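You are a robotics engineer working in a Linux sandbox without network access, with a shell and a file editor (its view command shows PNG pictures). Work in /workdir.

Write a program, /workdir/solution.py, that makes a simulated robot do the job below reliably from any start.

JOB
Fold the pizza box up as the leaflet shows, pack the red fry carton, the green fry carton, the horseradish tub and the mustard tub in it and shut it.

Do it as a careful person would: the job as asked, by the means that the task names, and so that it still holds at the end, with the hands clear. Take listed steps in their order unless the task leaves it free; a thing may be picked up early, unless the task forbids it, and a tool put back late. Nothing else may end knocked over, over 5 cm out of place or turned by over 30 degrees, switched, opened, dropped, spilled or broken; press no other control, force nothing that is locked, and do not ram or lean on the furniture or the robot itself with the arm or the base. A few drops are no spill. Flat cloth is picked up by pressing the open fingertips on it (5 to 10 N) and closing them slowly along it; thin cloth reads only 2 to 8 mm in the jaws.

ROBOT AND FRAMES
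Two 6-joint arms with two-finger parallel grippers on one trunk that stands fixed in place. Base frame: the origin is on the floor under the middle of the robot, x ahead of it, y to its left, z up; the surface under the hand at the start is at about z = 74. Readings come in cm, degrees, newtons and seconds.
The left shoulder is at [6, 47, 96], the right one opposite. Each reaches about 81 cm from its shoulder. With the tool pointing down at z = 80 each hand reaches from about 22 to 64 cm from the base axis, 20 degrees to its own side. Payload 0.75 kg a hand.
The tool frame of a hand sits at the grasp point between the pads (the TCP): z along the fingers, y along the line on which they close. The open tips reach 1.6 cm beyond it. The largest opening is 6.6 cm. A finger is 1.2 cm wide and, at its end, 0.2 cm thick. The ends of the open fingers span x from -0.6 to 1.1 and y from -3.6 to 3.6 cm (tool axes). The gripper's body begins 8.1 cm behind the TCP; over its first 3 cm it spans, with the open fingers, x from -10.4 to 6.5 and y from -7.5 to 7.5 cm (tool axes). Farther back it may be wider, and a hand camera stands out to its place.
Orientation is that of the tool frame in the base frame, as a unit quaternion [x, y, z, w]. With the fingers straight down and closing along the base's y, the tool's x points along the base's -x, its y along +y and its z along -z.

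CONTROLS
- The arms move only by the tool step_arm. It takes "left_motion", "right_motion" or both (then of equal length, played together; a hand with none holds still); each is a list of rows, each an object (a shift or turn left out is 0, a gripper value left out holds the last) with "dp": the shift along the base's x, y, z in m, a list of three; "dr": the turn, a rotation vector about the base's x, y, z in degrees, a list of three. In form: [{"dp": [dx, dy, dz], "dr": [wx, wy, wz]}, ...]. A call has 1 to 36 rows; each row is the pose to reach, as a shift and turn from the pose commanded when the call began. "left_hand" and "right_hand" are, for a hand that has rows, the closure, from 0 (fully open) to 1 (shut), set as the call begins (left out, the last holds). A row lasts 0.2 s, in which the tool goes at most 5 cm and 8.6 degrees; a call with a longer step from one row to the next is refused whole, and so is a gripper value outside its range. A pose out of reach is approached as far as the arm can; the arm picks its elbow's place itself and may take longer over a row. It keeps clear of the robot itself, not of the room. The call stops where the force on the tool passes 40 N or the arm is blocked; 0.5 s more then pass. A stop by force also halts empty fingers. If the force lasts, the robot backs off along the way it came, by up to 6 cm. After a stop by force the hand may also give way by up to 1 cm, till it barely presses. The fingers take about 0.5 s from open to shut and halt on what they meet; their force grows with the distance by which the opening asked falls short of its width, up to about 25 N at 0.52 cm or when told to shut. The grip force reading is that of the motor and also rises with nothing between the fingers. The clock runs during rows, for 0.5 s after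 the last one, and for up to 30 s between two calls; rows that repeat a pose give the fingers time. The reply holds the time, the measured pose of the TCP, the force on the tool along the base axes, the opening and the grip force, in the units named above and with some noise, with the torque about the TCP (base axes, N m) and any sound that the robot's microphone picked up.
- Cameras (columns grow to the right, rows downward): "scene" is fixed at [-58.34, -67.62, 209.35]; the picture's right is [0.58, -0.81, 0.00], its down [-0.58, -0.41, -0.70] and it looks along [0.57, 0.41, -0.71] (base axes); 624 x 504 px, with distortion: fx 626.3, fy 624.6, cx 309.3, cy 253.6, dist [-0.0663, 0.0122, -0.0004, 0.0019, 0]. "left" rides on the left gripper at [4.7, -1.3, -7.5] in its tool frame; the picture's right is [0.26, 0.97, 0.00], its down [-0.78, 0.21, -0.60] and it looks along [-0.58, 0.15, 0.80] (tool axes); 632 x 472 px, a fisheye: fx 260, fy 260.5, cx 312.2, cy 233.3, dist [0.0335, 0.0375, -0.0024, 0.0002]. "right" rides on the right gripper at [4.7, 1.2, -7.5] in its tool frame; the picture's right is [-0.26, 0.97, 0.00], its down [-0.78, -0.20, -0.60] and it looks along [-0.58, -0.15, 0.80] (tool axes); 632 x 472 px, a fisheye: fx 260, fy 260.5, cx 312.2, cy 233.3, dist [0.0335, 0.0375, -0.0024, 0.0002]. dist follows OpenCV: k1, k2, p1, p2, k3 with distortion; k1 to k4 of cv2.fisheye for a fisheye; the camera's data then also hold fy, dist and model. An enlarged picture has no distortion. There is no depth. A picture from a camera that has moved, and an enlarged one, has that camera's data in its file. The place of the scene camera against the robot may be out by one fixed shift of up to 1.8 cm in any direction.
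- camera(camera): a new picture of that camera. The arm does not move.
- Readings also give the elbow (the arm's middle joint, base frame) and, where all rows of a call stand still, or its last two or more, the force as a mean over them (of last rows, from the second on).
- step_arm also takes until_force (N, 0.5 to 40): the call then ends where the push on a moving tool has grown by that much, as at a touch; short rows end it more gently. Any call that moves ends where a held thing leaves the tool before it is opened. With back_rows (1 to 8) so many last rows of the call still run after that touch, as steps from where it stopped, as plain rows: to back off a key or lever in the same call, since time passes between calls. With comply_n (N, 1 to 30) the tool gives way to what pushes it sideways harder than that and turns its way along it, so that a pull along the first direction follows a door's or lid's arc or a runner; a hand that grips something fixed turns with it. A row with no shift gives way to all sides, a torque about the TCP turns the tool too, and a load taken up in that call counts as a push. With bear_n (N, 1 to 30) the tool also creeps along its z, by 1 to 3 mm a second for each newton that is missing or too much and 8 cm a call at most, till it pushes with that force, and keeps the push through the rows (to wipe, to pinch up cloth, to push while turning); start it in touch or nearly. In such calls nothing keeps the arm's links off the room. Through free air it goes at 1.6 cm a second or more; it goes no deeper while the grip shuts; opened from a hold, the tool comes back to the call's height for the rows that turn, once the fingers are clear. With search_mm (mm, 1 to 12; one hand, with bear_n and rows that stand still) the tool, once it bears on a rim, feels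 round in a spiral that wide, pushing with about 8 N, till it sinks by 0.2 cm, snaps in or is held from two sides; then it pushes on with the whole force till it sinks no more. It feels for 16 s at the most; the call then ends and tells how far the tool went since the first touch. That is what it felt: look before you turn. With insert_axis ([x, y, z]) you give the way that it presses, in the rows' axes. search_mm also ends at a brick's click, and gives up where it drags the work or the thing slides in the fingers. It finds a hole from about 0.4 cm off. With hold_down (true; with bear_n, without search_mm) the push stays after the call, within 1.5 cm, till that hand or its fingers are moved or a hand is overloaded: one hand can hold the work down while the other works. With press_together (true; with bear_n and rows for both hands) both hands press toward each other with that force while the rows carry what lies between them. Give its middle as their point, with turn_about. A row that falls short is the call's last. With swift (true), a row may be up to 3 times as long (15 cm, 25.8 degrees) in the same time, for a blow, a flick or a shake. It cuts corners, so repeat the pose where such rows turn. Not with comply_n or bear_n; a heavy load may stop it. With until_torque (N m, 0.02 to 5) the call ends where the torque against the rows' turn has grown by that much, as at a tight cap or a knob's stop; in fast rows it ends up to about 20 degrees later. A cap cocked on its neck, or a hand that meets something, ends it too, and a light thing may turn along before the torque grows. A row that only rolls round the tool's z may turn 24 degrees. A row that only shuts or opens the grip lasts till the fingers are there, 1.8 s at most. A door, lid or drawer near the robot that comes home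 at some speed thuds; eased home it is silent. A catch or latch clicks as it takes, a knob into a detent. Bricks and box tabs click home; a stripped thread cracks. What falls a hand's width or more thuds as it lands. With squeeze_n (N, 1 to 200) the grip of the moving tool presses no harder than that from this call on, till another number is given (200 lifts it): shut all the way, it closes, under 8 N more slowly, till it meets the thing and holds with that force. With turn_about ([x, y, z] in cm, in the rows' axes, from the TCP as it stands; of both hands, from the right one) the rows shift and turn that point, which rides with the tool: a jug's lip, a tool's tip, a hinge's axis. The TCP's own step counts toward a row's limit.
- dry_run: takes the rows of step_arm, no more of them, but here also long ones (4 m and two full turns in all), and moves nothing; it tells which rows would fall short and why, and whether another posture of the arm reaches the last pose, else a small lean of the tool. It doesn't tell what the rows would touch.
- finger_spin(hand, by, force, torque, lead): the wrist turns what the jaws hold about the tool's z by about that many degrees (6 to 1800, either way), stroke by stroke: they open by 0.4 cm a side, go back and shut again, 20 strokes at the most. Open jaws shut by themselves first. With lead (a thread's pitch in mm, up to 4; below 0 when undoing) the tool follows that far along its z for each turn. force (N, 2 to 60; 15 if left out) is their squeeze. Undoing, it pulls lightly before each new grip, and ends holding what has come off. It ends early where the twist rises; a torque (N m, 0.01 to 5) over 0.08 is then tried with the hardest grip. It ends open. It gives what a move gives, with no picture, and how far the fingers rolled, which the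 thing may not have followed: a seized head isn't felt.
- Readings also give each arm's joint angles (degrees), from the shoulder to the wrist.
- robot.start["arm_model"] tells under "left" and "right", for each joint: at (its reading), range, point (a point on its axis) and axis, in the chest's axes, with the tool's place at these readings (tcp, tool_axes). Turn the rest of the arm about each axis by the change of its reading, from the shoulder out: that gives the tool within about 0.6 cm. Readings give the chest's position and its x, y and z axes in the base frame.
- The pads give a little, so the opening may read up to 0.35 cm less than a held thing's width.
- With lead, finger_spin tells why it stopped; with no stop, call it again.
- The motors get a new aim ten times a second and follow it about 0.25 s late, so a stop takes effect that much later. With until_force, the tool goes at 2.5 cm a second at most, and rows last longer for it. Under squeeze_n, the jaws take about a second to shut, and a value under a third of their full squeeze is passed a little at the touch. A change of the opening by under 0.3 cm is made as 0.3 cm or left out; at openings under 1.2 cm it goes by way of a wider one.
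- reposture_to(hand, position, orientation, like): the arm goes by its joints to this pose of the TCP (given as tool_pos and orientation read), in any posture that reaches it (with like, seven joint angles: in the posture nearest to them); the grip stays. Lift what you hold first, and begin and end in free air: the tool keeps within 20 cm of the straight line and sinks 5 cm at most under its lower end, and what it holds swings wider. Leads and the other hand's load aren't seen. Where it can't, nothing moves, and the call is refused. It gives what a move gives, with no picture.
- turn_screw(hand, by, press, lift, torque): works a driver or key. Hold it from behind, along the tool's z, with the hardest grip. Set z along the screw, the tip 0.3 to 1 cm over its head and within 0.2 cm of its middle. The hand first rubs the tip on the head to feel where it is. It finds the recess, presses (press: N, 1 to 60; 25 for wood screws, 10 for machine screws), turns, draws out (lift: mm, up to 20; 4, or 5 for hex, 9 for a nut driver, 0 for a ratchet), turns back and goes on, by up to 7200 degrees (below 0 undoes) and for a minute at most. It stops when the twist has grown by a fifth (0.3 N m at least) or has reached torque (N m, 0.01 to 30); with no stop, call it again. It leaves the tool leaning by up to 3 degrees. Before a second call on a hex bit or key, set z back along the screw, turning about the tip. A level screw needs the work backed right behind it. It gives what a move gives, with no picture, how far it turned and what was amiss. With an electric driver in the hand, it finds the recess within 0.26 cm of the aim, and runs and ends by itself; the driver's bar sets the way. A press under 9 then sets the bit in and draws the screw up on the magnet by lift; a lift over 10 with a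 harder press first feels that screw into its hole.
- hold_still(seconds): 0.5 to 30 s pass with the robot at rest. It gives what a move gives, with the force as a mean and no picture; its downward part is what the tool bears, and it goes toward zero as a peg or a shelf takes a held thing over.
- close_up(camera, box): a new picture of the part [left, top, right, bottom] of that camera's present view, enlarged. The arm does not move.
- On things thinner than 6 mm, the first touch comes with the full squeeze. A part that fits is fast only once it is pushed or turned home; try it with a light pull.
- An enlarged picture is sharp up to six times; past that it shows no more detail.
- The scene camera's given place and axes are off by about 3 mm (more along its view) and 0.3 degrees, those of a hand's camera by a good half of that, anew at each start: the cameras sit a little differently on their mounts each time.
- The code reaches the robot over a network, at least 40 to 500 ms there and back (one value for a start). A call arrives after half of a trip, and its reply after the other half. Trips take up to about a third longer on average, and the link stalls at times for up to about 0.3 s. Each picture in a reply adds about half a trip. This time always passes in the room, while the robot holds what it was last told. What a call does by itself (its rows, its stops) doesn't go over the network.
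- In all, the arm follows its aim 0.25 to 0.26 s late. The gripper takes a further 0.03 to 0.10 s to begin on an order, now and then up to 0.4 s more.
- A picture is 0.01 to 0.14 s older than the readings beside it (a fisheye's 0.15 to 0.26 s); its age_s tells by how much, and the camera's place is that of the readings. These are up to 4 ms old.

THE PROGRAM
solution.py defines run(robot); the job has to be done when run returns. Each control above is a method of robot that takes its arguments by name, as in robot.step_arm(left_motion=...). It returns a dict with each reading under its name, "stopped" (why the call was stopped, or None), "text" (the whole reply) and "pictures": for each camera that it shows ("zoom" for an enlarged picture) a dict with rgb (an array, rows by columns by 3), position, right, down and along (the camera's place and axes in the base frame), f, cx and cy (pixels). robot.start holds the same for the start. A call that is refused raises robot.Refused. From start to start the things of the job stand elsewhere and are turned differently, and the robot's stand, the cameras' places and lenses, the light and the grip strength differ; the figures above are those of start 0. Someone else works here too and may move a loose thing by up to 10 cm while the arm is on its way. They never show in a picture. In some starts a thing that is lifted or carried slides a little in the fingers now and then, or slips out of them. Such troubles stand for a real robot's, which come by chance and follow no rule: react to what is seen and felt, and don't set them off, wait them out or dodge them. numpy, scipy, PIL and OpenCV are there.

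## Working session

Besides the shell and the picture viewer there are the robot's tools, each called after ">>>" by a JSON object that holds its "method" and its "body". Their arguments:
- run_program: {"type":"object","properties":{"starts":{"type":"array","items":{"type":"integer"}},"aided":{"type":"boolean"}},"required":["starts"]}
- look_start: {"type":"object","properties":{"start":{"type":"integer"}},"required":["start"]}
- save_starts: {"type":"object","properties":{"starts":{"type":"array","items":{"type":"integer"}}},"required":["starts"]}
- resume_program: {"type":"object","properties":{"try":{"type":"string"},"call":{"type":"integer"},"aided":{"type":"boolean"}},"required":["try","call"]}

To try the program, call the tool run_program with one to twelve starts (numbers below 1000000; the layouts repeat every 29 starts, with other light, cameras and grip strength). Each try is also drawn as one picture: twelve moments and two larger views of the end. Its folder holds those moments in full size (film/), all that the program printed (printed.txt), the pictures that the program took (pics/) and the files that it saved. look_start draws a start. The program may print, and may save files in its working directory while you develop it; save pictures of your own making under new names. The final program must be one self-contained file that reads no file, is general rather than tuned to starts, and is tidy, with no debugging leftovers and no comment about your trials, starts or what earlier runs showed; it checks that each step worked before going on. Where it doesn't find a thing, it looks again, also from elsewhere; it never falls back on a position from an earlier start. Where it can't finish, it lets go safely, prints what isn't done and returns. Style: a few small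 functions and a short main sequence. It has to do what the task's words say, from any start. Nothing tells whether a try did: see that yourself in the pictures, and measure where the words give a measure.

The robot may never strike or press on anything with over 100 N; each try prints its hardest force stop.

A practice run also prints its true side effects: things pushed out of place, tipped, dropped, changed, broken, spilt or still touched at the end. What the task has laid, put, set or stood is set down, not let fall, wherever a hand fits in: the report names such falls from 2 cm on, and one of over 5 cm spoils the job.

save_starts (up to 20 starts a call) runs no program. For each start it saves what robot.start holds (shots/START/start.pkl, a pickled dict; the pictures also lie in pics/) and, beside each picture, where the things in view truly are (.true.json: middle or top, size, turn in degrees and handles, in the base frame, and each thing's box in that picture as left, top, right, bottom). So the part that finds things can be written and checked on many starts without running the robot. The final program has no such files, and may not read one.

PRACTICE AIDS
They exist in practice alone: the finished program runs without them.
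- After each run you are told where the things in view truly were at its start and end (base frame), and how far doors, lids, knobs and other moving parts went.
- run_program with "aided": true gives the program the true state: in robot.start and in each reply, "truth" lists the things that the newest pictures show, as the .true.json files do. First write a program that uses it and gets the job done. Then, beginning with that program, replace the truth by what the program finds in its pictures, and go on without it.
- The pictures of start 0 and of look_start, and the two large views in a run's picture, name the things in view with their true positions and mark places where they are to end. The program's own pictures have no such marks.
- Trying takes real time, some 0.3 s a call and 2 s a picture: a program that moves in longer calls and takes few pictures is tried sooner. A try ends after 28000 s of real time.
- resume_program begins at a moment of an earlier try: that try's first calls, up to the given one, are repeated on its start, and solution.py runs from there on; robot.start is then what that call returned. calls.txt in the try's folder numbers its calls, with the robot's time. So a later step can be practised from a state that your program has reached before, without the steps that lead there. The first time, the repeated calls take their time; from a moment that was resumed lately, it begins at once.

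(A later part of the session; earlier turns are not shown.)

>>> {"method": "run_program", "body": {"starts": [197,198,199,200,202,204,207,209,211,212,216,222], "aided": false}}

```text
start 197: the program ran to its end; ended at 1196 s after 530 calls; force stops 0; side effects: none; picture: runs/089_start197/film.png
truly, at the start (base frame, cm): pizza box middle [46.6, 18.5, 74.1], turned -173.0 degrees; red fry carton middle [34.1, -27.1, 75.2], turned 51.0 degrees; pizza box inside top [46.6, 18.4, 74.3], turned -173.0 degrees; green fry carton middle [47.9, -28.5, 75.2], turned 21.0 degrees; horseradish tub middle [33.5, 40.8, 75.3], turned -23.0 degrees; mustard tub middle [42.3, 50.4, 75.3], turned 77.0 degrees; pizza box right lid wing middle [38.8, -7.0, 74.1], turned to 0.0 degrees (shut 90.0, open 0.0); pizza box right back ear middle [36.3, 5.0, 74.1], turned to 0.0 degrees (shut 90.0, open 0.0); pizza box lid middle [49.5, -5.4, 74.1], turned to 0.0 degrees (shut 90.0, open 0.0); pizza box back wall middle [48.1, 6.3, 74.1], turned to -0.0 degrees (shut 90.0, open 0.0); pizza box lid flap middle [50.8, -16.7, 74.1], turned to 0.0 degrees (shut 90.0, open 0.0); pizza box right side middle [34.9, 17.1, 74.1], turned to 0.0 degrees (shut 90.0, open 0.0); pizza box inner wall middle [44.5, 36.7, 74.1], turned to -0.0 degrees (shut 90.0, open 0.0); pizza box wall top middle [44.8, 33.7, 74.1], turned to -0.0 degrees (shut 90.0, open 0.0); pizza box front wall middle [45.2, 30.8, 74.1], turned to -0.0 degrees (shut 90.0, open 0.0); pizza box right front ear middle [33.4, 29.3, 74.1], turned to -0.0 degrees (shut 90.0, open 0.0)
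truly, at the end (base frame, cm): pizza box middle [35.8, 4.2, 74.1], turned -171.0 degrees; pizza box inside top [35.8, 4.0, 74.3], turned -171.0 degrees; blue peg tin middle [42.0, -46.0, 75.5], turned -90.0 degrees; pizza box wall top middle [34.4, 13.4, 79.5], turned to 81.0 degrees (shut 90.0, open 0.0); clothes peg middle [41.0, -55.5, 74.5], turned -90.0 degrees; pizza box front wall middle [34.3, 13.7, 76.8], turned to 89.5 degrees (shut 90.0, open 0.0); pizza box inner wall middle [34.4, 13.0, 76.9], turned to 98.1 degrees (shut 90.0, open 0.0); pizza box lid flap middle [34.5, 12.6, 77.5], turned to 88.3 degrees (shut 90.0, open 0.0); breaded fry middle [37.3, 61.7, 75.3], turned -93.0 degrees; breaded fry middle [37.3, 66.9, 75.3], turned -89.0 degrees; pizza box right back ear middle [31.1, -6.0, 76.8], turned to 89.8 degrees (shut 90.0, open 0.0); pizza box lid middle [35.9, 3.5, 79.6], turned to 91.3 degrees (shut 90.0, open 0.0); pizza box back wall middle [37.3, -5.5, 76.8], turned to 87.8 degrees (shut 90.0, open 0.0); breaded fry middle [50.7, 61.7, 75.3], turned -89.0 degrees; pizza box right lid wing middle [27.5, 2.6, 77.5], turned to 97.4 degrees (shut 90.0, open 0.0); pizza box right side middle [26.7, 2.8, 76.8], turned to 89.2 degrees (shut 90.0, open 0.0)
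truly, parts that move: pizza box right lid wing turns from 90 (shut) to 0 (open) degrees: 0 at the start, 0 to 172 on the way, 97.4 at the end; pizza box right back ear turns from 90 (shut) to 0 (open) degrees: 0 at the start, -56.5 to 172 on the way, 89.8 at the end; pizza box lid turns from 90 (shut) to 0 (open) degrees: 0 at the start, -6.8 to 91.3 on the way, 91.3 at the end; pizza box back wall turns from 90 (shut) to 0 (open) degrees: -0 at the start, -0 to 90.7 on the way, 87.8 at the end; pizza box lid flap turns from 90 (shut) to 0 (open) degrees: 0 at the start, -24.2 to 114.7 on the way, 88.3 at the end; pizza box right side turns from 90 (shut) to 0 (open) degrees: 0 at the start, 0 to 154.1 on the way, 89.2 at the end; pizza box inner wall turns from 90 (shut) to 0 (open) degrees: -0 at the start, -0 to 109.8 on the way, 98.1 at the end; pizza box wall top turns from 90 (shut) to 0 (open) degrees: -0 at the start, -0 to 97 on the way, 81 at the end

start 198: the program ran to its end; ended at 1147 s after 521 calls; force stops 0; side effects: none; picture: runs/089_start198/film.png
truly, at the start (base frame, cm): pizza box middle [39.2, 9.2, 74.1], turned 168.0 degrees; red fry carton middle [39.9, -34.8, 75.2], turned -78.0 degrees; pizza box inside top [39.2, 9.0, 74.3], turned 168.0 degrees; green fry carton middle [66.6, -32.6, 75.2], turned 164.0 degrees; horseradish tub middle [51.6, 45.3, 75.3], turned 72.0 degrees; mustard tub middle [32.6, 43.8, 75.3], turned -73.0 degrees; pizza box front wall middle [41.9, 21.2, 74.1], turned to -0.0 degrees (shut 90.0, open 0.0); pizza box wall top middle [42.5, 24.1, 74.1], turned to -0.0 degrees (shut 90.0, open 0.0); pizza box right front ear middle [30.4, 23.7, 74.1], turned to -0.0 degrees (shut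 90.0, open 0.0); pizza box inner wall middle [43.2, 27.0, 74.1], turned to -0.0 degrees (shut 90.0, open 0.0); pizza box lid middle [34.0, -14.4, 74.1], turned to 0.0 degrees (shut 90.0, open 0.0); pizza box right side middle [27.7, 11.7, 74.1], turned to 0.0 degrees (shut 90.0, open 0.0); pizza box back wall middle [36.6, -2.9, 74.1], turned to -0.0 degrees (shut 90.0, open 0.0); pizza box right lid wing middle [23.4, -12.4, 74.1], turned to 0.0 degrees (shut 90.0, open 0.0); pizza box left front ear middle [53.4, 18.6, 74.1], turned to -0.0 degrees (shut 90.0, open 0.0); pizza box left lid wing middle [44.5, -17.1, 74.1], turned to 0.0 degrees (shut 90.0, open 0.0)
truly, at the end (base frame, cm): pizza box middle [35.5, 3.4, 74.1], turned -177.0 degrees; pizza box inside top [35.5, 3.2, 74.3], turned -177.0 degrees; blue peg tin middle [42.0, -51.0, 75.5], turned -90.0 degrees; breaded fry middle [37.3, 56.7, 75.3], turned -93.0 degrees; pizza box wall top middle [34.9, 12.7, 79.5], turned to 80.4 degrees (shut 90.0, open 0.0); pizza box front wall middle [34.9, 13.1, 76.8], turned to 89.5 degrees (shut 90.0, open 0.0); breaded fry middle [37.3, 61.9, 75.3], turned -89.0 degrees; pizza box inner wall middle [34.9, 12.3, 77.0], turned to 98.7 degrees (shut 90.0, open 0.0); pizza box lid flap middle [35.0, 11.9, 76.6], turned to 85.9 degrees (shut 90.0, open 0.0); clothes peg middle [41.0, -60.5, 74.5], turned -90.0 degrees; breaded fry middle [50.7, 56.7, 75.3], turned -89.0 degrees; breaded fry middle [37.3, 67.1, 75.3], turned -92.0 degrees; pizza box right back ear middle [29.8, -6.3, 76.8], turned to 89.5 degrees (shut 90.0, open 0.0); steel fry tray middle [44.0, 64.5, 74.6], turned -90.0 degrees; pizza box back wall middle [36.1, -6.3, 76.8], turned to 88.1 degrees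 (shut 90.0, open 0.0); breaded fry middle [50.7, 61.9, 75.3], turned -92.0 degrees
truly, parts that move: pizza box front wall turns from 90 (shut) to 0 (open) degrees: -0 at the start, -0.2 to 90.3 on the way, 89.5 at the end; pizza box wall top turns from 90 (shut) to 0 (open) degrees: -0 at the start, -0 to 97.5 on the way, 80.4 at the end; pizza box right front ear turns from 90 (shut) to 0 (open) degrees: -0 at the start, -55.3 to 150.7 on the way, 89.6 at the end; pizza box inner wall turns from 90 (shut) to 0 (open) degrees: -0 at the start, -0 to 110.5 on the way, 98.7 at the end; pizza box lid turns from 90 (shut) to 0 (open) degrees: 0 at the start, -12.3 to 94 on the way, 94 at the end; pizza box right side turns from 90 (shut) to 0 (open) degrees: 0 at the start, 0 to 153.7 on the way, 88.7 at the end; pizza box back wall turns from 90 (shut) to 0 (open) degrees: -0 at the start, -0 to 90.8 on the way, 88.1 at the end; pizza box right lid wing turns from 90 (shut) to 0 (open) degrees: 0 at the start, 0 to 172 on the way, 98 at the end

start 199: the program ran to its end; ended at 1294 s after 559 calls; force stops 2, the hardest at 52 N; side effects: none; picture: runs/089_start199/film.png
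truly, at the start (base frame, cm): pizza box middle [49.3, 20.1, 74.1], turned 177.0 degrees; red fry carton middle [36.4, -27.7, 75.2], turned 134.0 degrees; green fry carton middle [59.5, -25.7, 75.2], turned -178.0 degrees; horseradish tub middle [37.5, 51.4, 75.3], turned 24.0 degrees; mustard tub middle [55.2, 47.5, 75.3], turned -26.0 degrees; pizza box right lid wing middle [37.1, -3.6, 74.1], turned to 0.0 degrees (shut 90.0, open 0.0); pizza box right back ear middle [36.8, 8.6, 74.1], turned to 0.0 degrees (shut 90.0, open 0.0); pizza box lid middle [47.9, -3.9, 74.1], turned to 0.0 degrees (shut 90.0, open 0.0); pizza box back wall middle [48.6, 7.8, 74.1], turned to -0.0 degrees (shut 90.0, open 0.0); pizza box lid flap middle [47.2, -15.3, 74.1], turned to 0.0 degrees (shut 90.0, open 0.0); pizza box right side middle [37.5, 20.9, 74.1], turned to 0.0 degrees (shut 90.0, open 0.0); pizza box left lid wing middle [58.6, -4.9, 74.1], turned to 0.0 degrees (shut 90.0, open 0.0); pizza box right front ear middle [38.3, 33.1, 74.1], turned to -0.0 degrees (shut 90.0, open 0.0); pizza box left back ear middle [60.4, 7.2, 74.1], turned to 0.0 degrees (shut 90.0, open 0.0); pizza box front wall middle [50.1, 32.5, 74.1], turned to -0.0 degrees (shut 90.0, open 0.0); pizza box wall top middle [50.3, 35.4, 74.1], turned to -0.0 degrees (shut 90.0, open 0.0)
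truly, at the end (base frame, cm): pizza box middle [36.4, 3.9, 74.1], turned -173.0 degrees; pizza box inside top [36.4, 3.7, 74.3], turned -173.0 degrees; blue peg tin middle [42.0, -46.0, 75.5], turned -90.0 degrees; pizza box wall top middle [35.3, 13.2, 79.5], turned to 80.7 degrees (shut 90.0, open 0.0); clothes peg middle [41.0, -55.5, 74.5], turned -90.0 degrees; pizza box front wall middle [35.3, 13.5, 76.8], turned to 89.5 degrees (shut 90.0, open 0.0); pizza box inner wall middle [35.4, 12.8, 76.9], turned to 98.4 degrees (shut 90.0, open 0.0); breaded fry middle [37.3, 61.7, 75.3], turned -93.0 degrees; pizza box lid flap middle [35.4, 12.4, 76.6], turned to 87.9 degrees (shut 90.0, open 0.0); breaded fry middle [37.3, 66.9, 75.3], turned -89.0 degrees; pizza box right back ear middle [31.3, -6.1, 76.8], turned to 89.6 degrees (shut 90.0, open 0.0); pizza box back wall middle [37.5, -5.7, 76.8], turned to 89.7 degrees (shut 90.0, open 0.0); breaded fry middle [50.7, 61.7, 75.3], turned -89.0 degrees; pizza box lid middle [36.5, 3.4, 79.1], turned to 92.3 degrees (shut 90.0, open 0.0); pizza box right side middle [27.3, 2.8, 76.8], turned to 89.5 degrees (shut 90.0, open 0.0); pizza box right lid wing middle [28.1, 2.7, 77.0], turned to 98.2 degrees (shut 90.0, open 0.0)
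truly, parts that move: pizza box right lid wing turns from 90 (shut) to 0 (open) degrees: 0 at the start, -0.1 to 172 on the way, 98.2 at the end; pizza box right back ear turns from 90 (shut) to 0 (open) degrees: 0 at the start, -47.3 to 172 on the way, 89.6 at the end; pizza box lid turns from 90 (shut) to 0 (open) degrees: 0 at the start, -9.2 to 92.3 on the way, 92.3 at the end; pizza box back wall turns from 90 (shut) to 0 (open) degrees: -0 at the start, -0 to 90.8 on the way, 89.7 at the end; pizza box lid flap turns from 90 (shut) to 0 (open) degrees: 0 at the start, -21.1 to 118.8 on the way, 87.9 at the end; pizza box right side turns from 90 (shut) to 0 (open) degrees: 0 at the start, 0 to 151.5 on the way, 89.5 at the end; pizza box left lid wing turns from 90 (shut) to 0 (open) degrees: 0 at the start, 0 to 172 on the way, 98.9 at the end; pizza box right front ear turns from 90 (shut) to 0 (open) degrees: -0 at the start, -47.4 to 151.7 on the way, 89.6 at the end

start 200: the program ran to its end; ended at 1131 s after 545 calls; force stops 0; side effects: none; picture: runs/089_start200/film.png
truly, at the start (base frame, cm): pizza box middle [50.1, 28.3, 74.1], turned 168.0 degrees; red fry carton middle [40.7, -23.5, 75.2], turned -37.0 degrees; pizza box inside top [50.1, 28.1, 74.3], turned 168.0 degrees; green fry carton middle [60.0, -25.6, 75.2], turned -115.0 degrees; horseradish tub middle [32.7, 37.6, 75.3], turned -126.0 degrees; mustard tub middle [34.3, 54.8, 75.3], turned -59.0 degrees; pizza box right lid wing middle [34.6, 6.5, 74.1], turned to 0.0 degrees (shut 90.0, open 0.0); pizza box lid flap middle [42.9, -6.4, 74.1], turned to 0.0 degrees (shut 90.0, open 0.0); pizza box lid middle [45.2, 4.7, 74.1], turned to 0.0 degrees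 (shut 90.0, open 0.0); pizza box right back ear middle [36.1, 18.7, 74.1], turned to 0.0 degrees (shut 90.0, open 0.0); pizza box right front ear middle [41.1, 42.7, 74.1], turned to -0.0 degrees (shut 90.0, open 0.0); pizza box back wall middle [47.6, 16.2, 74.1], turned to -0.0 degrees (shut 90.0, open 0.0); pizza box right side middle [38.6, 30.7, 74.1], turned to 0.0 degrees (shut 90.0, open 0.0); pizza box left lid wing middle [55.7, 2.1, 74.1], turned to 0.0 degrees (shut 90.0, open 0.0); pizza box front wall middle [52.7, 40.4, 74.1], turned to -0.0 degrees (shut 90.0, open 0.0); pizza box wall top middle [53.3, 43.3, 74.1], turned to -0.0 degrees (shut 90.0, open 0.0)
truly, at the end (base frame, cm): pizza box middle [35.4, 3.6, 74.1], turned -173.0 degrees; pizza box inside top [35.4, 3.5, 74.3], turned -173.0 degrees; blue peg tin middle [47.0, -41.0, 75.5], turned -90.0 degrees; pizza box wall top middle [34.3, 12.9, 79.5], turned to 80.4 degrees (shut 90.0, open 0.0); clothes peg middle [46.0, -50.5, 74.5], turned -90.0 degrees; pizza box front wall middle [34.2, 13.2, 76.8], turned to 89.5 degrees (shut 90.0, open 0.0); pizza box inner wall middle [34.3, 12.5, 77.0], turned to 98.7 degrees (shut 90.0, open 0.0); pizza box right back ear middle [30.4, -6.4, 76.8], turned to 90.5 degrees (shut 90.0, open 0.0); breaded fry middle [42.3, 66.7, 75.3], turned -93.0 degrees; pizza box back wall middle [36.6, -6.1, 76.8], turned to 87.8 degrees (shut 90.0, open 0.0); pizza box lid middle [35.5, 2.9, 79.1], turned to 94.2 degrees (shut 90.0, open 0.0); pizza box right side middle [26.3, 2.5, 76.8], turned to 89.6 degrees (shut 90.0, open 0.0); pizza box right lid wing middle [27.1, 2.2, 77.0], turned to 97.5 degrees (shut 90.0, open 0.0); pizza box left side middle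 [44.5, 4.8, 76.8], turned to 89.6 degrees (shut 90.0, open 0.0); breaded fry middle [42.3, 71.9, 75.3], turned -89.0 degrees
truly, parts that move: pizza box right lid wing turns from 90 (shut) to 0 (open) degrees: 0 at the start, 0 to 172 on the way, 97.5 at the end; pizza box lid flap turns from 90 (shut) to 0 (open) degrees: 0 at the start, -26 to 117.3 on the way, 85.6 at the end; pizza box lid turns from 90 (shut) to 0 (open) degrees: 0 at the start, -11.6 to 94.2 on the way, 94.2 at the end; pizza box right back ear turns from 90 (shut) to 0 (open) degrees: 0 at the start, -58.3 to 172 on the way, 90.5 at the end; pizza box right front ear turns from 90 (shut) to 0 (open) degrees: -0 at the start, -58.4 to 149.6 on the way, 89.6 at the end; pizza box back wall turns from 90 (shut) to 0 (open) degrees: -0 at the start, -0 to 90.7 on the way, 87.8 at the end; pizza box right side turns from 90 (shut) to 0 (open) degrees: 0 at the start, 0 to 154.7 on the way, 89.6 at the end; pizza box left lid wing turns from 90 (shut) to 0 (open) degrees: 0 at the start, 0 to 172 on the way, 98.1 at the end

start 202: the program ran to its end; ended at 1215 s after 559 calls; force stops 2, the hardest at 53 N; side effects: none; picture: runs/089_start202/film.png
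truly, at the start (base frame, cm): pizza box middle [47.3, 15.4, 74.1], turned -177.0 degrees; red fry carton middle [34.5, -25.9, 75.2], turned -176.0 degrees; pizza box inside top [47.3, 15.2, 74.3], turned -177.0 degrees; green fry carton middle [63.9, -30.1, 75.2], turned -131.0 degrees; horseradish tub middle [45.5, 42.0, 75.3], turned -28.0 degrees; mustard tub middle [73.0, 40.5, 75.3], turned -66.0 degrees; pizza box right lid wing middle [37.6, -9.5, 74.1], turned to 0.0 degrees (shut 90.0, open 0.0); pizza box right back ear middle [36.0, 2.6, 74.1], turned to 0.0 degrees (shut 90.0, open 0.0); pizza box lid middle [48.4, -8.7, 74.1], turned to 0.0 degrees (shut 90.0, open 0.0); pizza box back wall middle [47.8, 3.1, 74.1], turned to -0.0 degrees (shut 90.0, open 0.0); pizza box wall top middle [46.6, 30.7, 74.1], turned to -0.0 degrees (shut 90.0, open 0.0); pizza box inner wall middle [46.4, 33.6, 74.1], turned to -0.0 degrees (shut 90.0, open 0.0); pizza box front wall middle [46.7, 27.7, 74.1], turned to -0.0 degrees (shut 90.0, open 0.0); pizza box right front ear middle [34.9, 27.1, 74.1], turned to -0.0 degrees (shut 90.0, open 0.0); pizza box right side middle [35.5, 14.9, 74.1], turned to 0.0 degrees (shut 90.0, open 0.0); pizza box lid flap middle [48.9, -20.0, 74.1], turned to 0.0 degrees (shut 90.0, open 0.0)
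truly, at the end (base frame, cm): pizza box middle [36.1, 4.2, 74.1], turned -173.0 degrees; pizza box inside top [36.1, 4.0, 74.3], turned -173.0 degrees; pizza box wall top middle [35.1, 13.5, 79.5], turned to 80.1 degrees (shut 90.0, open 0.0); breaded fry middle [42.3, 56.7, 75.3], turned -93.0 degrees; pizza box front wall middle [35.0, 13.8, 76.8], turned to 89.6 degrees (shut 90.0, open 0.0); blue peg tin middle [47.0, -51.0, 75.5], turned -90.0 degrees; pizza box inner wall middle [35.1, 13.1, 77.0], turned to 99.0 degrees (shut 90.0, open 0.0); breaded fry middle [42.3, 61.9, 75.3], turned -89.0 degrees; clothes peg middle [46.0, -60.5, 74.5], turned -90.0 degrees; pizza box right back ear middle [31.0, -5.8, 76.8], turned to 89.8 degrees (shut 90.0, open 0.0); breaded fry middle [42.3, 67.1, 75.3], turned -92.0 degrees; pizza box back wall middle [37.2, -5.5, 76.8], turned to 87.8 degrees (shut 90.0, open 0.0); pizza box lid middle [36.2, 3.5, 79.1], turned to 94.3 degrees (shut 90.0, open 0.0); pizza box right side middle [27.0, 3.2, 76.8], turned to 89.6 degrees (shut 90.0, open 0.0); pizza box right lid wing middle [27.8, 2.8, 77.0], turned to 98.4 degrees (shut 90.0, open 0.0); breaded fry middle [55.7, 56.7, 75.3], turned -89.0 degrees
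truly, parts that move: pizza box right lid wing turns from 90 (shut) to 0 (open) degrees: 0 at the start, 0 to 172 on the way, 98.4 at the end; pizza box right back ear turns from 90 (shut) to 0 (open) degrees: 0 at the start, -46.6 to 172 on the way, 89.8 at the end; pizza box lid turns from 90 (shut) to 0 (open) degrees: 0 at the start, -8.7 to 94.3 on the way, 94.3 at the end; pizza box back wall turns from 90 (shut) to 0 (open) degrees: -0 at the start, -0 to 90.7 on the way, 87.8 at the end; pizza box wall top turns from 90 (shut) to 0 (open) degrees: -0 at the start, -0 to 95.4 on the way, 80.1 at the end; pizza box inner wall turns from 90 (shut) to 0 (open) degrees: -0 at the start, -0 to 109.7 on the way, 99 at the end; pizza box front wall turns from 90 (shut) to 0 (open) degrees: -0 at the start, -0.3 to 90.5 on the way, 89.6 at the end; pizza box right front ear turns from 90 (shut) to 0 (open) degrees: -0 at the start, -46.6 to 156.1 on the way, 89.6 at the end

start 204: the program ran to its end; ended at 1147 s after 538 calls; force stops 0; side effects: none; picture: runs/089_start204/film.png
truly, at the start (base frame, cm): pizza box middle [48.9, 13.9, 74.1], turned 177.0 degrees; red fry carton middle [39.0, -29.2, 75.2], turned 73.0 degrees; pizza box inside top [48.9, 13.7, 74.3], turned 177.0 degrees; green fry carton middle [58.0, -34.5, 75.2], turned -54.0 degrees; horseradish tub middle [42.1, 42.7, 75.3], turned 2.0 degrees; mustard tub middle [65.9, 35.0, 75.3], turned 125.0 degrees; pizza box right lid wing middle [36.8, -10.0, 74.1], turned to 0.0 degrees (shut 90.0, open 0.0); pizza box right side middle [37.1, 14.5, 74.1], turned to 0.0 degrees (shut 90.0, open 0.0); pizza box right front ear middle [37.7, 26.7, 74.1], turned to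 -0.0 degrees (shut 90.0, open 0.0); pizza box right back ear middle [36.5, 2.2, 74.1], turned to 0.0 degrees (shut 90.0, open 0.0); pizza box lid middle [47.6, -10.2, 74.1], turned to 0.0 degrees (shut 90.0, open 0.0); pizza box front wall middle [49.5, 26.2, 74.1], turned to -0.0 degrees (shut 90.0, open 0.0); pizza box wall top middle [49.7, 29.1, 74.1], turned to -0.0 degrees (shut 90.0, open 0.0); pizza box lid flap middle [47.0, -21.6, 74.1], turned to 0.0 degrees (shut 90.0, open 0.0); pizza box back wall middle [48.2, 1.5, 74.1], turned to -0.0 degrees (shut 90.0, open 0.0); pizza box inner wall middle [49.8, 32.1, 74.1], turned to -0.0 degrees (shut 90.0, open 0.0)
truly, at the end (base frame, cm): pizza box middle [35.5, 3.2, 74.1], turned -174.0 degrees; pizza box inside top [35.5, 3.0, 74.3], turned -174.0 degrees; pizza box wall top middle [34.5, 12.5, 79.5], turned to 80.5 degrees (shut 90.0, open 0.0); breaded fry middle [42.3, 56.7, 75.3], turned -93.0 degrees; blue peg tin middle [47.0, -51.0, 75.5], turned -90.0 degrees; pizza box front wall middle [34.4, 12.8, 76.8], turned to 89.5 degrees (shut 90.0, open 0.0); pizza box inner wall middle [34.5, 12.1, 77.0], turned to 98.6 degrees (shut 90.0, open 0.0); breaded fry middle [42.3, 61.9, 75.3], turned -89.0 degrees; pizza box right back ear middle [30.4, -6.8, 76.8], turned to 89.7 degrees (shut 90.0, open 0.0); pizza box back wall middle [36.6, -6.5, 76.8], turned to 87.8 degrees (shut 90.0, open 0.0); breaded fry middle [42.3, 67.1, 75.3], turned -92.0 degrees; breaded fry middle [55.7, 56.7, 75.3], turned -89.0 degrees; pizza box lid middle [35.6, 2.5, 79.1], turned to 94.3 degrees (shut 90.0, open 0.0); pizza box right side middle [26.4, 2.2, 76.8], turned to 89.6 degrees (shut 90.0, open 0.0); pizza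 box right lid wing middle [27.2, 1.8, 77.0], turned to 97.7 degrees (shut 90.0, open 0.0); steel fry tray middle [49.0, 64.5, 74.6], turned -90.0 degrees
truly, parts that move: pizza box right lid wing turns from 90 (shut) to 0 (open) degrees: 0 at the start, -0.3 to 172 on the way, 97.7 at the end; pizza box right side turns from 90 (shut) to 0 (open) degrees: 0 at the start, 0 to 148.5 on the way, 89.6 at the end; pizza box right front ear turns from 90 (shut) to 0 (open) degrees: -0 at the start, -35.5 to 155.4 on the way, 89.6 at the end; pizza box right back ear turns from 90 (shut) to 0 (open) degrees: 0 at the start, -35.4 to 170 on the way, 89.7 at the end; pizza box lid turns from 90 (shut) to 0 (open) degrees: 0 at the start, -7.5 to 94.3 on the way, 94.3 at the end; pizza box front wall turns from 90 (shut) to 0 (open) degrees: -0 at the start, -0.2 to 90.5 on the way, 89.5 at the end; pizza box wall top turns from 90 (shut) to 0 (open) degrees: -0 at the start, -0 to 94.8 on the way, 80.5 at the end; pizza box lid flap turns from 90 (shut) to 0 (open) degrees: 0 at the start, -18.4 to 115.1 on the way, 85.6 at the end

start 207: the program ran to its end; ended at 1143 s after 516 calls; force stops 0; side effects: none; picture: runs/089_start207/film.png
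truly, at the start (base frame, cm): pizza box middle [44.5, 11.0, 74.1], turned -175.0 degrees; red fry carton middle [38.6, -38.6, 75.2], turned -13.0 degrees; pizza box inside top [44.6, 10.8, 74.3], turned -175.0 degrees; green fry carton middle [68.2, -24.2, 75.2], turned 16.0 degrees; horseradish tub middle [58.0, 36.6, 75.3], turned 12.0 degrees; mustard tub middle [39.2, 39.4, 75.3], turned -138.0 degrees; pizza box right front ear middle [31.6, 22.1, 74.1], turned to -0.0 degrees (shut 90.0, open 0.0); pizza box front wall middle [43.4, 23.3, 74.1], turned to -0.0 degrees (shut 90.0, open 0.0); pizza box wall top middle [43.1, 26.3, 74.1], turned to -0.0 degrees (shut 90.0, open 0.0); pizza box right side middle [32.8, 9.9, 74.1], turned to 0.0 degrees (shut 90.0, open 0.0); pizza box inner wall middle [42.8, 29.2, 74.1], turned to -0.0 degrees (shut 90.0, open 0.0); pizza box left front ear middle [55.1, 24.3, 74.1], turned to -0.0 degrees (shut 90.0, open 0.0); pizza box right back ear middle [33.9, -2.3, 74.1], turned to 0.0 degrees (shut 90.0, open 0.0); pizza box left side middle [56.3, 12.1, 74.1], turned to 0.0 degrees (shut 90.0, open 0.0); pizza box right lid wing middle [36.1, -14.4, 74.1], turned to 0.0 degrees (shut 90.0, open 0.0); pizza box back wall middle [45.7, -1.3, 74.1], turned to -0.0 degrees (shut 90.0, open 0.0)
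truly, at the end (base frame, cm): pizza box middle [35.4, 3.4, 74.1], turned -174.0 degrees; pizza box inside top [35.5, 3.3, 74.3], turned -174.0 degrees; breaded fry middle [37.3, 51.7, 75.3], turned -93.0 degrees; breaded fry middle [37.3, 56.9, 75.3], turned -89.0 degrees; pizza box wall top middle [34.4, 12.7, 79.5], turned to 80.5 degrees (shut 90.0, open 0.0); blue peg tin middle [42.0, -56.0, 75.5], turned -90.0 degrees; pizza box front wall middle [34.4, 13.0, 76.8], turned to 89.5 degrees (shut 90.0, open 0.0); pizza box inner wall middle [34.4, 12.3, 77.0], turned to 98.6 degrees (shut 90.0, open 0.0); breaded fry middle [37.3, 62.1, 75.3], turned -92.0 degrees; breaded fry middle [50.7, 51.7, 75.3], turned -89.0 degrees; steel fry tray middle [44.0, 59.5, 74.6], turned -90.0 degrees; breaded fry middle [50.7, 56.9, 75.3], turned -92.0 degrees; pizza box right back ear middle [30.3, -6.5, 76.8], turned to 89.7 degrees (shut 90.0, open 0.0); breaded fry middle [37.3, 67.3, 75.3], turned -88.0 degrees; clothes peg middle [41.0, -65.5, 74.5], turned -90.0 degrees; pizza box back wall middle [36.5, -6.3, 76.8], turned to 87.8 degrees (shut 90.0, open 0.0)
truly, parts that move: pizza box right front ear turns from 90 (shut) to 0 (open) degrees: -0 at the start, -43.8 to 153 on the way, 89.6 at the end; pizza box front wall turns from 90 (shut) to 0 (open) degrees: -0 at the start, -0.2 to 90.4 on the way, 89.5 at the end; pizza box wall top turns from 90 (shut) to 0 (open) degrees: -0 at the start, -0 to 96.4 on the way, 80.5 at the end; pizza box right side turns from 90 (shut) to 0 (open) degrees: 0 at the start, 0 to 150.6 on the way, 88.9 at the end; pizza box inner wall turns from 90 (shut) to 0 (open) degrees: -0 at the start, -0 to 110.1 on the way, 98.6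 at the end; pizza box left front ear turns from 90 (shut) to 0 (open) degrees: -0 at the start, -52.3 to 151.1 on the way, 89.6 at the end; pizza box right back ear turns from 90 (shut) to 0 (open) degrees: 0 at the start, -43.8 to 172 on the way, 89.7 at the end; pizza box left side turns from 90 (shut) to 0 (open) degrees: 0 at the start, 0 to 153 on the way, 89.6 at the end

start 209: the program ran to its end; ended at 1121 s after 557 calls; force stops 3, the hardest at 42 N; side effects: none; picture: runs/089_start209/film.png
truly, at the start (base frame, cm): pizza box middle [48.3, 23.5, 74.1], turned 151.0 degrees; red fry carton middle [34.1, -24.7, 75.2], turned 12.0 degrees; pizza box inside top [48.3, 23.4, 74.3], turned 151.0 degrees; green fry carton middle [73.5, -21.7, 75.2], turned 45.0 degrees; horseradish tub middle [29.2, 41.6, 75.3], turned -1.0 degrees; mustard tub middle [39.8, 50.5, 75.3], turned 26.0 degrees; pizza box lid flap middle [31.2, -7.5, 74.1], turned to 0.0 degrees (shut 90.0, open 0.0); pizza box lid middle [36.7, 2.4, 74.1], turned to 0.0 degrees (shut 90.0, open 0.0); pizza box left lid wing middle [45.9, -3.1, 74.1], turned to 0.0 degrees (shut 90.0, open 0.0); pizza box right side middle [38.0, 29.3, 74.1], turned to 0.0 degrees (shut 90.0, open 0.0); pizza box right lid wing middle [27.0, 7.4, 74.1], turned to 0.0 degrees (shut 90.0, open 0.0); pizza box right back ear middle [32.1, 18.5, 74.1], turned to 0.0 degrees (shut 90.0, open 0.0); pizza box right front ear middle [44.0, 40.0, 74.1], turned to -0.0 degrees (shut 90.0, open 0.0); pizza box back wall middle [42.4, 12.8, 74.1], turned to -0.0 degrees (shut 90.0, open 0.0); pizza box left back ear middle [52.7, 7.1, 74.1], turned to 0.0 degrees (shut 90.0, open 0.0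); pizza box front wall middle [54.3, 34.3, 74.1], turned to -0.0 degrees (shut 90.0, open 0.0)
truly, at the end (base frame, cm): pizza box middle [36.4, 4.1, 74.1], turned -175.0 degrees; pizza box inside top [36.4, 3.9, 74.3], turned -175.0 degrees; blue peg tin middle [42.0, -46.0, 75.5], turned -90.0 degrees; pizza box wall top middle [35.6, 13.4, 79.5], turned to 81.1 degrees (shut 90.0, open 0.0); clothes peg middle [41.0, -55.5, 74.5], turned -90.0 degrees; pizza box front wall middle [35.5, 13.8, 76.8], turned to 89.5 degrees (shut 90.0, open 0.0); pizza box lid flap middle [35.6, 12.6, 77.6], turned to 88.4 degrees (shut 90.0, open 0.0); pizza box inner wall middle [35.6, 13.1, 76.9], turned to 98.0 degrees (shut 90.0, open 0.0); breaded fry middle [37.3, 61.7, 75.3], turned -93.0 degrees; breaded fry middle [37.3, 66.9, 75.3], turned -89.0 degrees; pizza box right back ear middle [31.0, -5.7, 76.8], turned to 90.6 degrees (shut 90.0, open 0.0); pizza box back wall middle [37.3, -5.6, 76.8], turned to 87.7 degrees (shut 90.0, open 0.0); pizza box lid middle [36.4, 3.4, 79.6], turned to 91.2 degrees (shut 90.0, open 0.0); breaded fry middle [50.7, 61.7, 75.3], turned -89.0 degrees; pizza box right lid wing middle [28.0, 3.1, 77.6], turned to 97.4 degrees (shut 90.0, open 0.0); pizza box right side middle [27.2, 3.3, 76.8], turned to 89.2 degrees (shut 90.0, open 0.0)
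truly, parts that move: pizza box lid flap turns from 90 (shut) to 0 (open) degrees: 0 at the start, -15.9 to 115 on the way, 88.4 at the end; pizza box lid turns from 90 (shut) to 0 (open) degrees: 0 at the start, -6.7 to 91.2 on the way, 91.2 at the end; pizza box left lid wing turns from 90 (shut) to 0 (open) degrees: 0 at the start, 0 to 172 on the way, 97.5 at the end; pizza box right side turns from 90 (shut) to 0 (open) degrees: 0 at the start, 0 to 154.8 on the way, 89.2 at the end; pizza box right lid wing turns from 90 (shut) to 0 (open) degrees: 0 at the start, 0 to 172 on the way, 97.4 at the end; pizza box right back ear turns from 90 (shut) to 0 (open) degrees: 0 at the start, -58.7 to 172 on the way, 90.6 at the end; pizza box right front ear turns from 90 (shut) to 0 (open) degrees: -0 at the start, -58.8 to 151.6 on the way, 89.6 at the end; pizza box back wall turns from 90 (shut) to 0 (open) degrees: -0 at the start, -0 to 90.7 on the way, 87.7 at the end

start 211: the program ran to its end; ended at 1260 s after 579 calls; force stops 0; side effects: none; picture: runs/089_start211/film.png
truly, at the start (base frame, cm): pizza box middle [46.5, 8.8, 74.1], turned -13.0 degrees; red fry carton middle [40.0, -24.6, 75.2], turned -35.0 degrees; pizza box inside top [46.5, 9.0, 74.3], turned -13.0 degrees; green fry carton middle [67.2, -23.6, 75.2], turned 106.0 degrees; horseradish tub middle [33.1, 39.0, 75.3], turned 18.0 degrees; mustard tub middle [45.6, 54.1, 75.3], turned -145.0 degrees; pizza box left lid wing middle [41.6, 35.1, 74.1], turned to 0.0 degrees (shut 90.0, open 0.0); pizza box left front ear middle [32.2, -0.4, 74.1], turned to -0.0 degrees (shut 90.0, open 0.0); pizza box left back ear middle [37.8, 23.4, 74.1], turned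 to 0.0 degrees (shut 90.0, open 0.0); pizza box lid middle [52.0, 32.3, 74.1], turned to 0.0 degrees (shut 90.0, open 0.0); pizza box back wall middle [49.3, 20.8, 74.1], turned to -0.0 degrees (shut 90.0, open 0.0); pizza box inner wall middle [42.3, -9.0, 74.1], turned to -0.0 degrees (shut 90.0, open 0.0); pizza box wall top middle [42.9, -6.1, 74.1], turned to -0.0 degrees (shut 90.0, open 0.0); pizza box front wall middle [43.6, -3.2, 74.1], turned to -0.0 degrees (shut 90.0, open 0.0); pizza box left side middle [35.0, 11.5, 74.1], turned to 0.0 degrees (shut 90.0, open 0.0); pizza box lid flap middle [54.6, 43.3, 74.1], turned to 0.0 degrees (shut 90.0, open 0.0)
truly, at the end (base frame, cm): pizza box middle [35.6, -1.9, 74.1], turned -8.0 degrees; red fry carton middle [36.8, 4.0, 75.5], turned -98.0 degrees; pizza box inside top [35.6, -1.7, 74.3], turned -8.0 degrees; green fry carton middle [35.3, -1.2, 75.5], turned 82.0 degrees; horseradish tub middle [31.3, -6.1, 75.6], turned 47.0 degrees; mustard tub middle [38.6, -7.2, 75.6], turned -153.0 degrees; pizza box lid flap middle [39.9, 29.7, 84.9], turned to 62.2 degrees (shut 90.0, open 0.0); pizza box left lid wing middle [30.4, 21.7, 81.6], turned to 98.5 degrees (shut 90.0, open 0.0); pizza box lid middle [38.7, 21.0, 79.5], turned to -2.9 degrees (shut 90.0, open 0.0); blue peg tin middle [47.0, -41.0, 75.5], turned -90.0 degrees; pizza box right lid wing middle [47.0, 19.4, 81.6], turned to 97.7 degrees (shut 90.0, open 0.0); clothes peg middle [46.0, -50.5, 74.5], turned -90.0 degrees; pizza box wall top middle [34.3, -11.1, 79.5], turned to 79.5 degrees (shut 90.0, open 0.0); pizza box front wall middle [34.2, -11.5, 76.8], turned to 89.6 degrees (shut 90.0, open 0.0); pizza box inner wall middle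 [34.3, -10.8, 77.0], turned to 99.5 degrees (shut 90.0, open 0.0); pizza box left back ear middle [30.6, 8.1, 76.9], turned to 92.9 degrees (shut 90.0, open 0.0)
truly, parts that move: pizza box left lid wing turns from 90 (shut) to 0 (open) degrees: 0 at the start, 0 to 172 on the way, 98.5 at the end; pizza box left front ear turns from 90 (shut) to 0 (open) degrees: -0 at the start, -39.7 to 156.1 on the way, 89.6 at the end; pizza box left back ear turns from 90 (shut) to 0 (open) degrees: 0 at the start, -39.6 to 172 on the way, 92.9 at the end; pizza box lid turns from 90 (shut) to 0 (open) degrees: 0 at the start, -8.2 to 0.4 on the way, -2.9 at the end; pizza box back wall turns from 90 (shut) to 0 (open) degrees: -0 at the start, -0 to 90.7 on the way, 23.5 at the end; pizza box inner wall turns from 90 (shut) to 0 (open) degrees: -0 at the start, -0 to 110.4 on the way, 99.5 at the end; pizza box wall top turns from 90 (shut) to 0 (open) degrees: -0 at the start, -0 to 95.1 on the way, 79.5 at the end; pizza box front wall turns from 90 (shut) to 0 (open) degrees: -0 at the start, -0.2 to 90.5 on the way, 89.6 at the end

start 212: the program ran to its end; ended at 1218 s after 570 calls; force stops 0; side effects: none; picture: runs/089_start212/film.png
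truly, at the start (base frame, cm): pizza box middle [42.6, 8.4, 74.1], turned -165.0 degrees; red fry carton middle [46.0, -33.6, 75.2], turned 81.0 degrees; pizza box inside top [42.6, 8.3, 74.3], turned -165.0 degrees; green fry carton middle [66.2, -31.8, 75.2], turned -130.0 degrees; horseradish tub middle [34.0, 37.7, 75.3], turned -53.0 degrees; mustard tub middle [56.4, 41.0, 75.3], turned -22.0 degrees; pizza box inner wall middle [37.9, 26.1, 74.1], turned to -0.0 degrees (shut 90.0, open 0.0); pizza box wall top middle [38.6, 23.2, 74.1], turned to -0.0 degrees (shut 90.0, open 0.0); pizza box front wall middle [39.4, 20.3, 74.1], turned to -0.0 degrees (shut 90.0, open 0.0); pizza box right back ear middle [34.3, -6.5, 74.1], turned to 0.0 degrees (shut 90.0, open 0.0); pizza box left front ear middle [50.8, 23.3, 74.1], turned to -0.0 degrees (shut 90.0, open 0.0); pizza box right side middle [31.1, 5.4, 74.1], turned to 0.0 degrees (shut 90.0, open 0.0); pizza box right front ear middle [28.0, 17.2, 74.1], turned to -0.0 degrees (shut 90.0, open 0.0); pizza box right lid wing middle [38.4, -18.0, 74.1], turned to 0.0 degrees (shut 90.0, open 0.0); pizza box back wall middle [45.7, -3.5, 74.1], turned to -0.0 degrees (shut 90.0, open 0.0); pizza box left side middle [54.0, 11.5, 74.1], turned to 0.0 degrees (shut 90.0, open 0.0)
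truly, at the end (base frame, cm): pizza box middle [36.1, 2.9, 74.1], turned -174.0 degrees; pizza box inside top [36.1, 2.7, 74.3], turned -174.0 degrees; pizza box wall top middle [35.2, 12.2, 79.5], turned to 80.8 degrees (shut 90.0, open 0.0); blue peg tin middle [47.0, -51.0, 75.5], turned -90.0 degrees; breaded fry middle [42.3, 56.7, 75.3], turned -93.0 degrees; pizza box front wall middle [35.2, 12.5, 76.8], turned to 89.5 degrees (shut 90.0, open 0.0); pizza box inner wall middle [35.2, 11.8, 76.9], turned to 98.4 degrees (shut 90.0, open 0.0); breaded fry middle [42.3, 61.9, 75.3], turned -89.0 degrees; clothes peg middle [46.0, -60.5, 74.5], turned -90.0 degrees; pizza box right back ear middle [30.8, -7.0, 76.8], turned to 90.0 degrees (shut 90.0, open 0.0); pizza box back wall middle [37.1, -6.9, 76.8], turned to 87.8 degrees (shut 90.0, open 0.0); breaded fry middle [42.3, 67.1, 75.3], turned -92.0 degrees; pizza box lid middle [36.2, 2.2, 79.1], turned to 94.2 degrees (shut 90.0, open 0.0); breaded fry middle [55.7, 56.7, 75.3], turned -89.0 degrees; pizza box right side middle [27.0, 2.0, 76.8], turned to 89.6 degrees (shut 90.0, open 0.0); pizza box right lid wing middle [27.8, 1.6, 77.0], turned to 97.5 degrees (shut 90.0, open 0.0)
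truly, parts that move: pizza box inner wall turns from 90 (shut) to 0 (open) degrees: -0 at the start, -0 to 110 on the way, 98.4 at the end; pizza box wall top turns from 90 (shut) to 0 (open) degrees: -0 at the start, -0 to 96.4 on the way, 80.8 at the end; pizza box front wall turns from 90 (shut) to 0 (open) degrees: -0 at the start, -0.2 to 90.5 on the way, 89.5 at the end; pizza box right back ear turns from 90 (shut) to 0 (open) degrees: 0 at the start, -47.3 to 172 on the way, 90 at the end; pizza box left front ear turns from 90 (shut) to 0 (open) degrees: -0 at the start, -31.7 to 151.7 on the way, 89.6 at the end; pizza box right side turns from 90 (shut) to 0 (open) degrees: 0 at the start, 0 to 151.5 on the way, 89.6 at the end; pizza box right front ear turns from 90 (shut) to 0 (open) degrees: -0 at the start, -47.4 to 154.1 on the way, 89.6 at the end; pizza box right lid wing turns from 90 (shut) to 0 (open) degrees: 0 at the start, 0 to 172 on the way, 97.5 at the end

start 216: the program ran to its end; ended at 1139 s after 538 calls; force stops 0; side effects: none; picture: runs/089_start216/film.png
truly, at the start (base frame, cm): pizza box middle [46.8, 12.1, 74.1], turned 171.0 degrees; red fry carton middle [43.5, -29.1, 75.2], turned 83.0 degrees; pizza box inside top [46.8, 12.0, 74.3], turned 171.0 degrees; green fry carton middle [69.4, -28.6, 75.2], turned -107.0 degrees; horseradish tub middle [46.9, 40.8, 75.3], turned -55.0 degrees; mustard tub middle [64.1, 49.0, 75.3], turned 19.0 degrees; pizza box right lid wing middle [32.5, -10.5, 74.1], turned to 0.0 degrees (shut 90.0, open 0.0); pizza box lid middle [43.2, -11.7, 74.1], turned to 0.0 degrees (shut 90.0, open 0.0); pizza box right back ear middle [33.3, 1.8, 74.1], turned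 to 0.0 degrees (shut 90.0, open 0.0); pizza box back wall middle [45.0, -0.1, 74.1], turned to -0.0 degrees (shut 90.0, open 0.0); pizza box lid flap middle [41.5, -22.9, 74.1], turned to 0.0 degrees (shut 90.0, open 0.0); pizza box inner wall middle [49.5, 30.2, 74.1], turned to -0.0 degrees (shut 90.0, open 0.0); pizza box wall top middle [49.1, 27.3, 74.1], turned to -0.0 degrees (shut 90.0, open 0.0); pizza box left lid wing middle [53.8, -13.7, 74.1], turned to 0.0 degrees (shut 90.0, open 0.0); pizza box front wall middle [48.6, 24.3, 74.1], turned to -0.0 degrees (shut 90.0, open 0.0); pizza box right front ear middle [37.0, 26.0, 74.1], turned to -0.0 degrees (shut 90.0, open 0.0)
truly, at the end (base frame, cm): pizza box middle [39.5, 1.6, 74.1], turned -174.0 degrees; pizza box inside top [39.5, 1.4, 74.3], turned -174.0 degrees; pizza box wall top middle [38.4, 10.9, 79.5], turned to 79.9 degrees (shut 90.0, open 0.0); blue peg tin middle [52.0, -46.0, 75.5], turned -90.0 degrees; pizza box front wall middle [38.4, 11.2, 76.8], turned to 89.6 degrees (shut 90.0, open 0.0); pizza box inner wall middle [38.4, 10.5, 77.0], turned to 99.2 degrees (shut 90.0, open 0.0); pizza box right back ear middle [34.3, -8.4, 76.8], turned to 89.8 degrees (shut 90.0, open 0.0); clothes peg middle [51.0, -55.5, 74.5], turned -90.0 degrees; breaded fry middle [47.3, 61.7, 75.3], turned -93.0 degrees; pizza box back wall middle [40.6, -8.1, 76.8], turned to 87.8 degrees (shut 90.0, open 0.0); breaded fry middle [47.3, 66.9, 75.3], turned -89.0 degrees; pizza box right side middle [30.3, 0.5, 76.8], turned to 89.6 degrees (shut 90.0, open 0.0); pizza box left back ear middle [46.7, -7.0, 76.8], turned to 89.8 degrees (shut 90.0, open 0.0); pizza box right lid wing middle [31.1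, 0.2, 77.0], turned to 97.6 degrees (shut 90.0, open 0.0); pizza box lid middle [39.5, 0.9, 79.1], turned to 94.3 degrees (shut 90.0, open 0.0)
truly, parts that move: pizza box right lid wing turns from 90 (shut) to 0 (open) degrees: 0 at the start, 0 to 172 on the way, 97.6 at the end; pizza box lid turns from 90 (shut) to 0 (open) degrees: 0 at the start, -8.2 to 94.3 on the way, 94.3 at the end; pizza box right back ear turns from 90 (shut) to 0 (open) degrees: 0 at the start, -62.9 to 172 on the way, 89.8 at the end; pizza box back wall turns from 90 (shut) to 0 (open) degrees: -0 at the start, -0 to 90.7 on the way, 87.8 at the end; pizza box lid flap turns from 90 (shut) to 0 (open) degrees: 0 at the start, -9.3 to 115 on the way, 85.6 at the end; pizza box inner wall turns from 90 (shut) to 0 (open) degrees: -0 at the start, -0 to 110 on the way, 99.2 at the end; pizza box wall top turns from 90 (shut) to 0 (open) degrees: -0 at the start, -0 to 93.7 on the way, 79.9 at the end; pizza box left lid wing turns from 90 (shut) to 0 (open) degrees: 0 at the start, 0 to 172 on the way, 98 at the end

start 222: the program ran to its end; ended at 1118 s after 531 calls; force stops 0; side effects: none; picture: runs/089_start222/film.png
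truly, at the start (base frame, cm): pizza box middle [48.8, 16.5, 74.1], turned 164.0 degrees; red fry carton middle [48.6, -32.0, 75.2], turned -95.0 degrees; pizza box inside top [48.8, 16.3, 74.3], turned 164.0 degrees; green fry carton middle [64.4, -31.5, 75.2], turned 50.0 degrees; horseradish tub middle [40.2, 39.2, 75.3], turned 136.0 degrees; mustard tub middle [65.9, 42.2, 75.3], turned 142.0 degrees; pizza box right lid wing middle [31.8, -4.2, 74.1], turned to 0.0 degrees (shut 90.0, open 0.0); pizza box lid middle [42.3, -6.7, 74.1], turned to 0.0 degrees (shut 90.0, open 0.0); pizza box lid flap middle [39.3, -17.7, 74.1], turned to 0.0 degrees (shut 90.0, open 0.0); pizza box right back ear middle [34.1, 7.9, 74.1], turned to 0.0 degrees (shut 90.0, open 0.0); pizza box back wall middle [45.5, 4.6, 74.1], turned to -0.0 degrees (shut 90.0, open 0.0); pizza box left lid wing middle [52.6, -10.0, 74.1], turned to 0.0 degrees (shut 90.0, open 0.0); pizza box right side middle [37.4, 19.7, 74.1], turned to 0.0 degrees (shut 90.0, open 0.0); pizza box right front ear middle [40.7, 31.5, 74.1], turned to -0.0 degrees (shut 90.0, open 0.0); pizza box left back ear middle [56.9, 1.5, 74.1], turned to 0.0 degrees (shut 90.0, open 0.0); pizza box front wall middle [52.1, 28.4, 74.1], turned to -0.0 degrees (shut 90.0, open 0.0)
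truly, at the end (base frame, cm): pizza box middle [39.7, 2.0, 74.1], turned -174.0 degrees; pizza box inside top [39.7, 1.8, 74.3], turned -174.0 degrees; pizza box wall top middle [38.7, 11.3, 79.5], turned to 81.1 degrees (shut 90.0, open 0.0); pizza box front wall middle [38.6, 11.6, 76.8], turned to 89.5 degrees (shut 90.0, open 0.0); pizza box inner wall middle [38.7, 10.9, 76.9], turned to 98.1 degrees (shut 90.0, open 0.0); breaded fry middle [47.3, 56.7, 75.3], turned -93.0 degrees; blue peg tin middle [52.0, -51.0, 75.5], turned -90.0 degrees; pizza box right back ear middle [34.6, -8.0, 76.8], turned to 89.9 degrees (shut 90.0, open 0.0); breaded fry middle [47.3, 61.9, 75.3], turned -89.0 degrees; pizza box back wall middle [40.8, -7.7, 76.8], turned to 87.9 degrees (shut 90.0, open 0.0); clothes peg middle [51.0, -60.5, 74.5], turned -90.0 degrees; pizza box right side middle [30.6, 1.0, 76.8], turned to 89.6 degrees (shut 90.0, open 0.0); breaded fry middle [47.3, 67.1, 75.3], turned -92.0 degrees; pizza box right lid wing middle [31.4, 0.7, 77.0], turned to 98.0 degrees (shut 90.0, open 0.0); pizza box lid middle [39.8, 1.3, 79.1], turned to 94.2 degrees (shut 90.0, open 0.0); steel fry tray middle [54.0, 64.5, 74.6], turned -90.0 degrees
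truly, parts that move: pizza box right lid wing turns from 90 (shut) to 0 (open) degrees: 0 at the start, -0.2 to 172 on the way, 98 at the end; pizza box lid turns from 90 (shut) to 0 (open) degrees: 0 at the start, -8.1 to 94.2 on the way, 94.2 at the end; pizza box lid flap turns from 90 (shut) to 0 (open) degrees: 0 at the start, -18 to 116 on the way, 85.7 at the end; pizza box right back ear turns from 90 (shut) to 0 (open) degrees: 0 at the start, -55.9 to 172 on the way, 89.9 at the end; pizza box back wall turns from 90 (shut) to 0 (open) degrees: -0 at the start, -0 to 90.7 on the way, 87.9 at the end; pizza box left lid wing turns from 90 (shut) to 0 (open) degrees: 0 at the start, 0 to 172 on the way, 98 at the end; pizza box right side turns from 90 (shut) to 0 (open) degrees: 0 at the start, 0 to 154 on the way, 89.6 at the end; pizza box right front ear turns from 90 (shut) to 0 (open) degrees: -0 at the start, -56 to 154.5 on the way, 89.6 at the end
```

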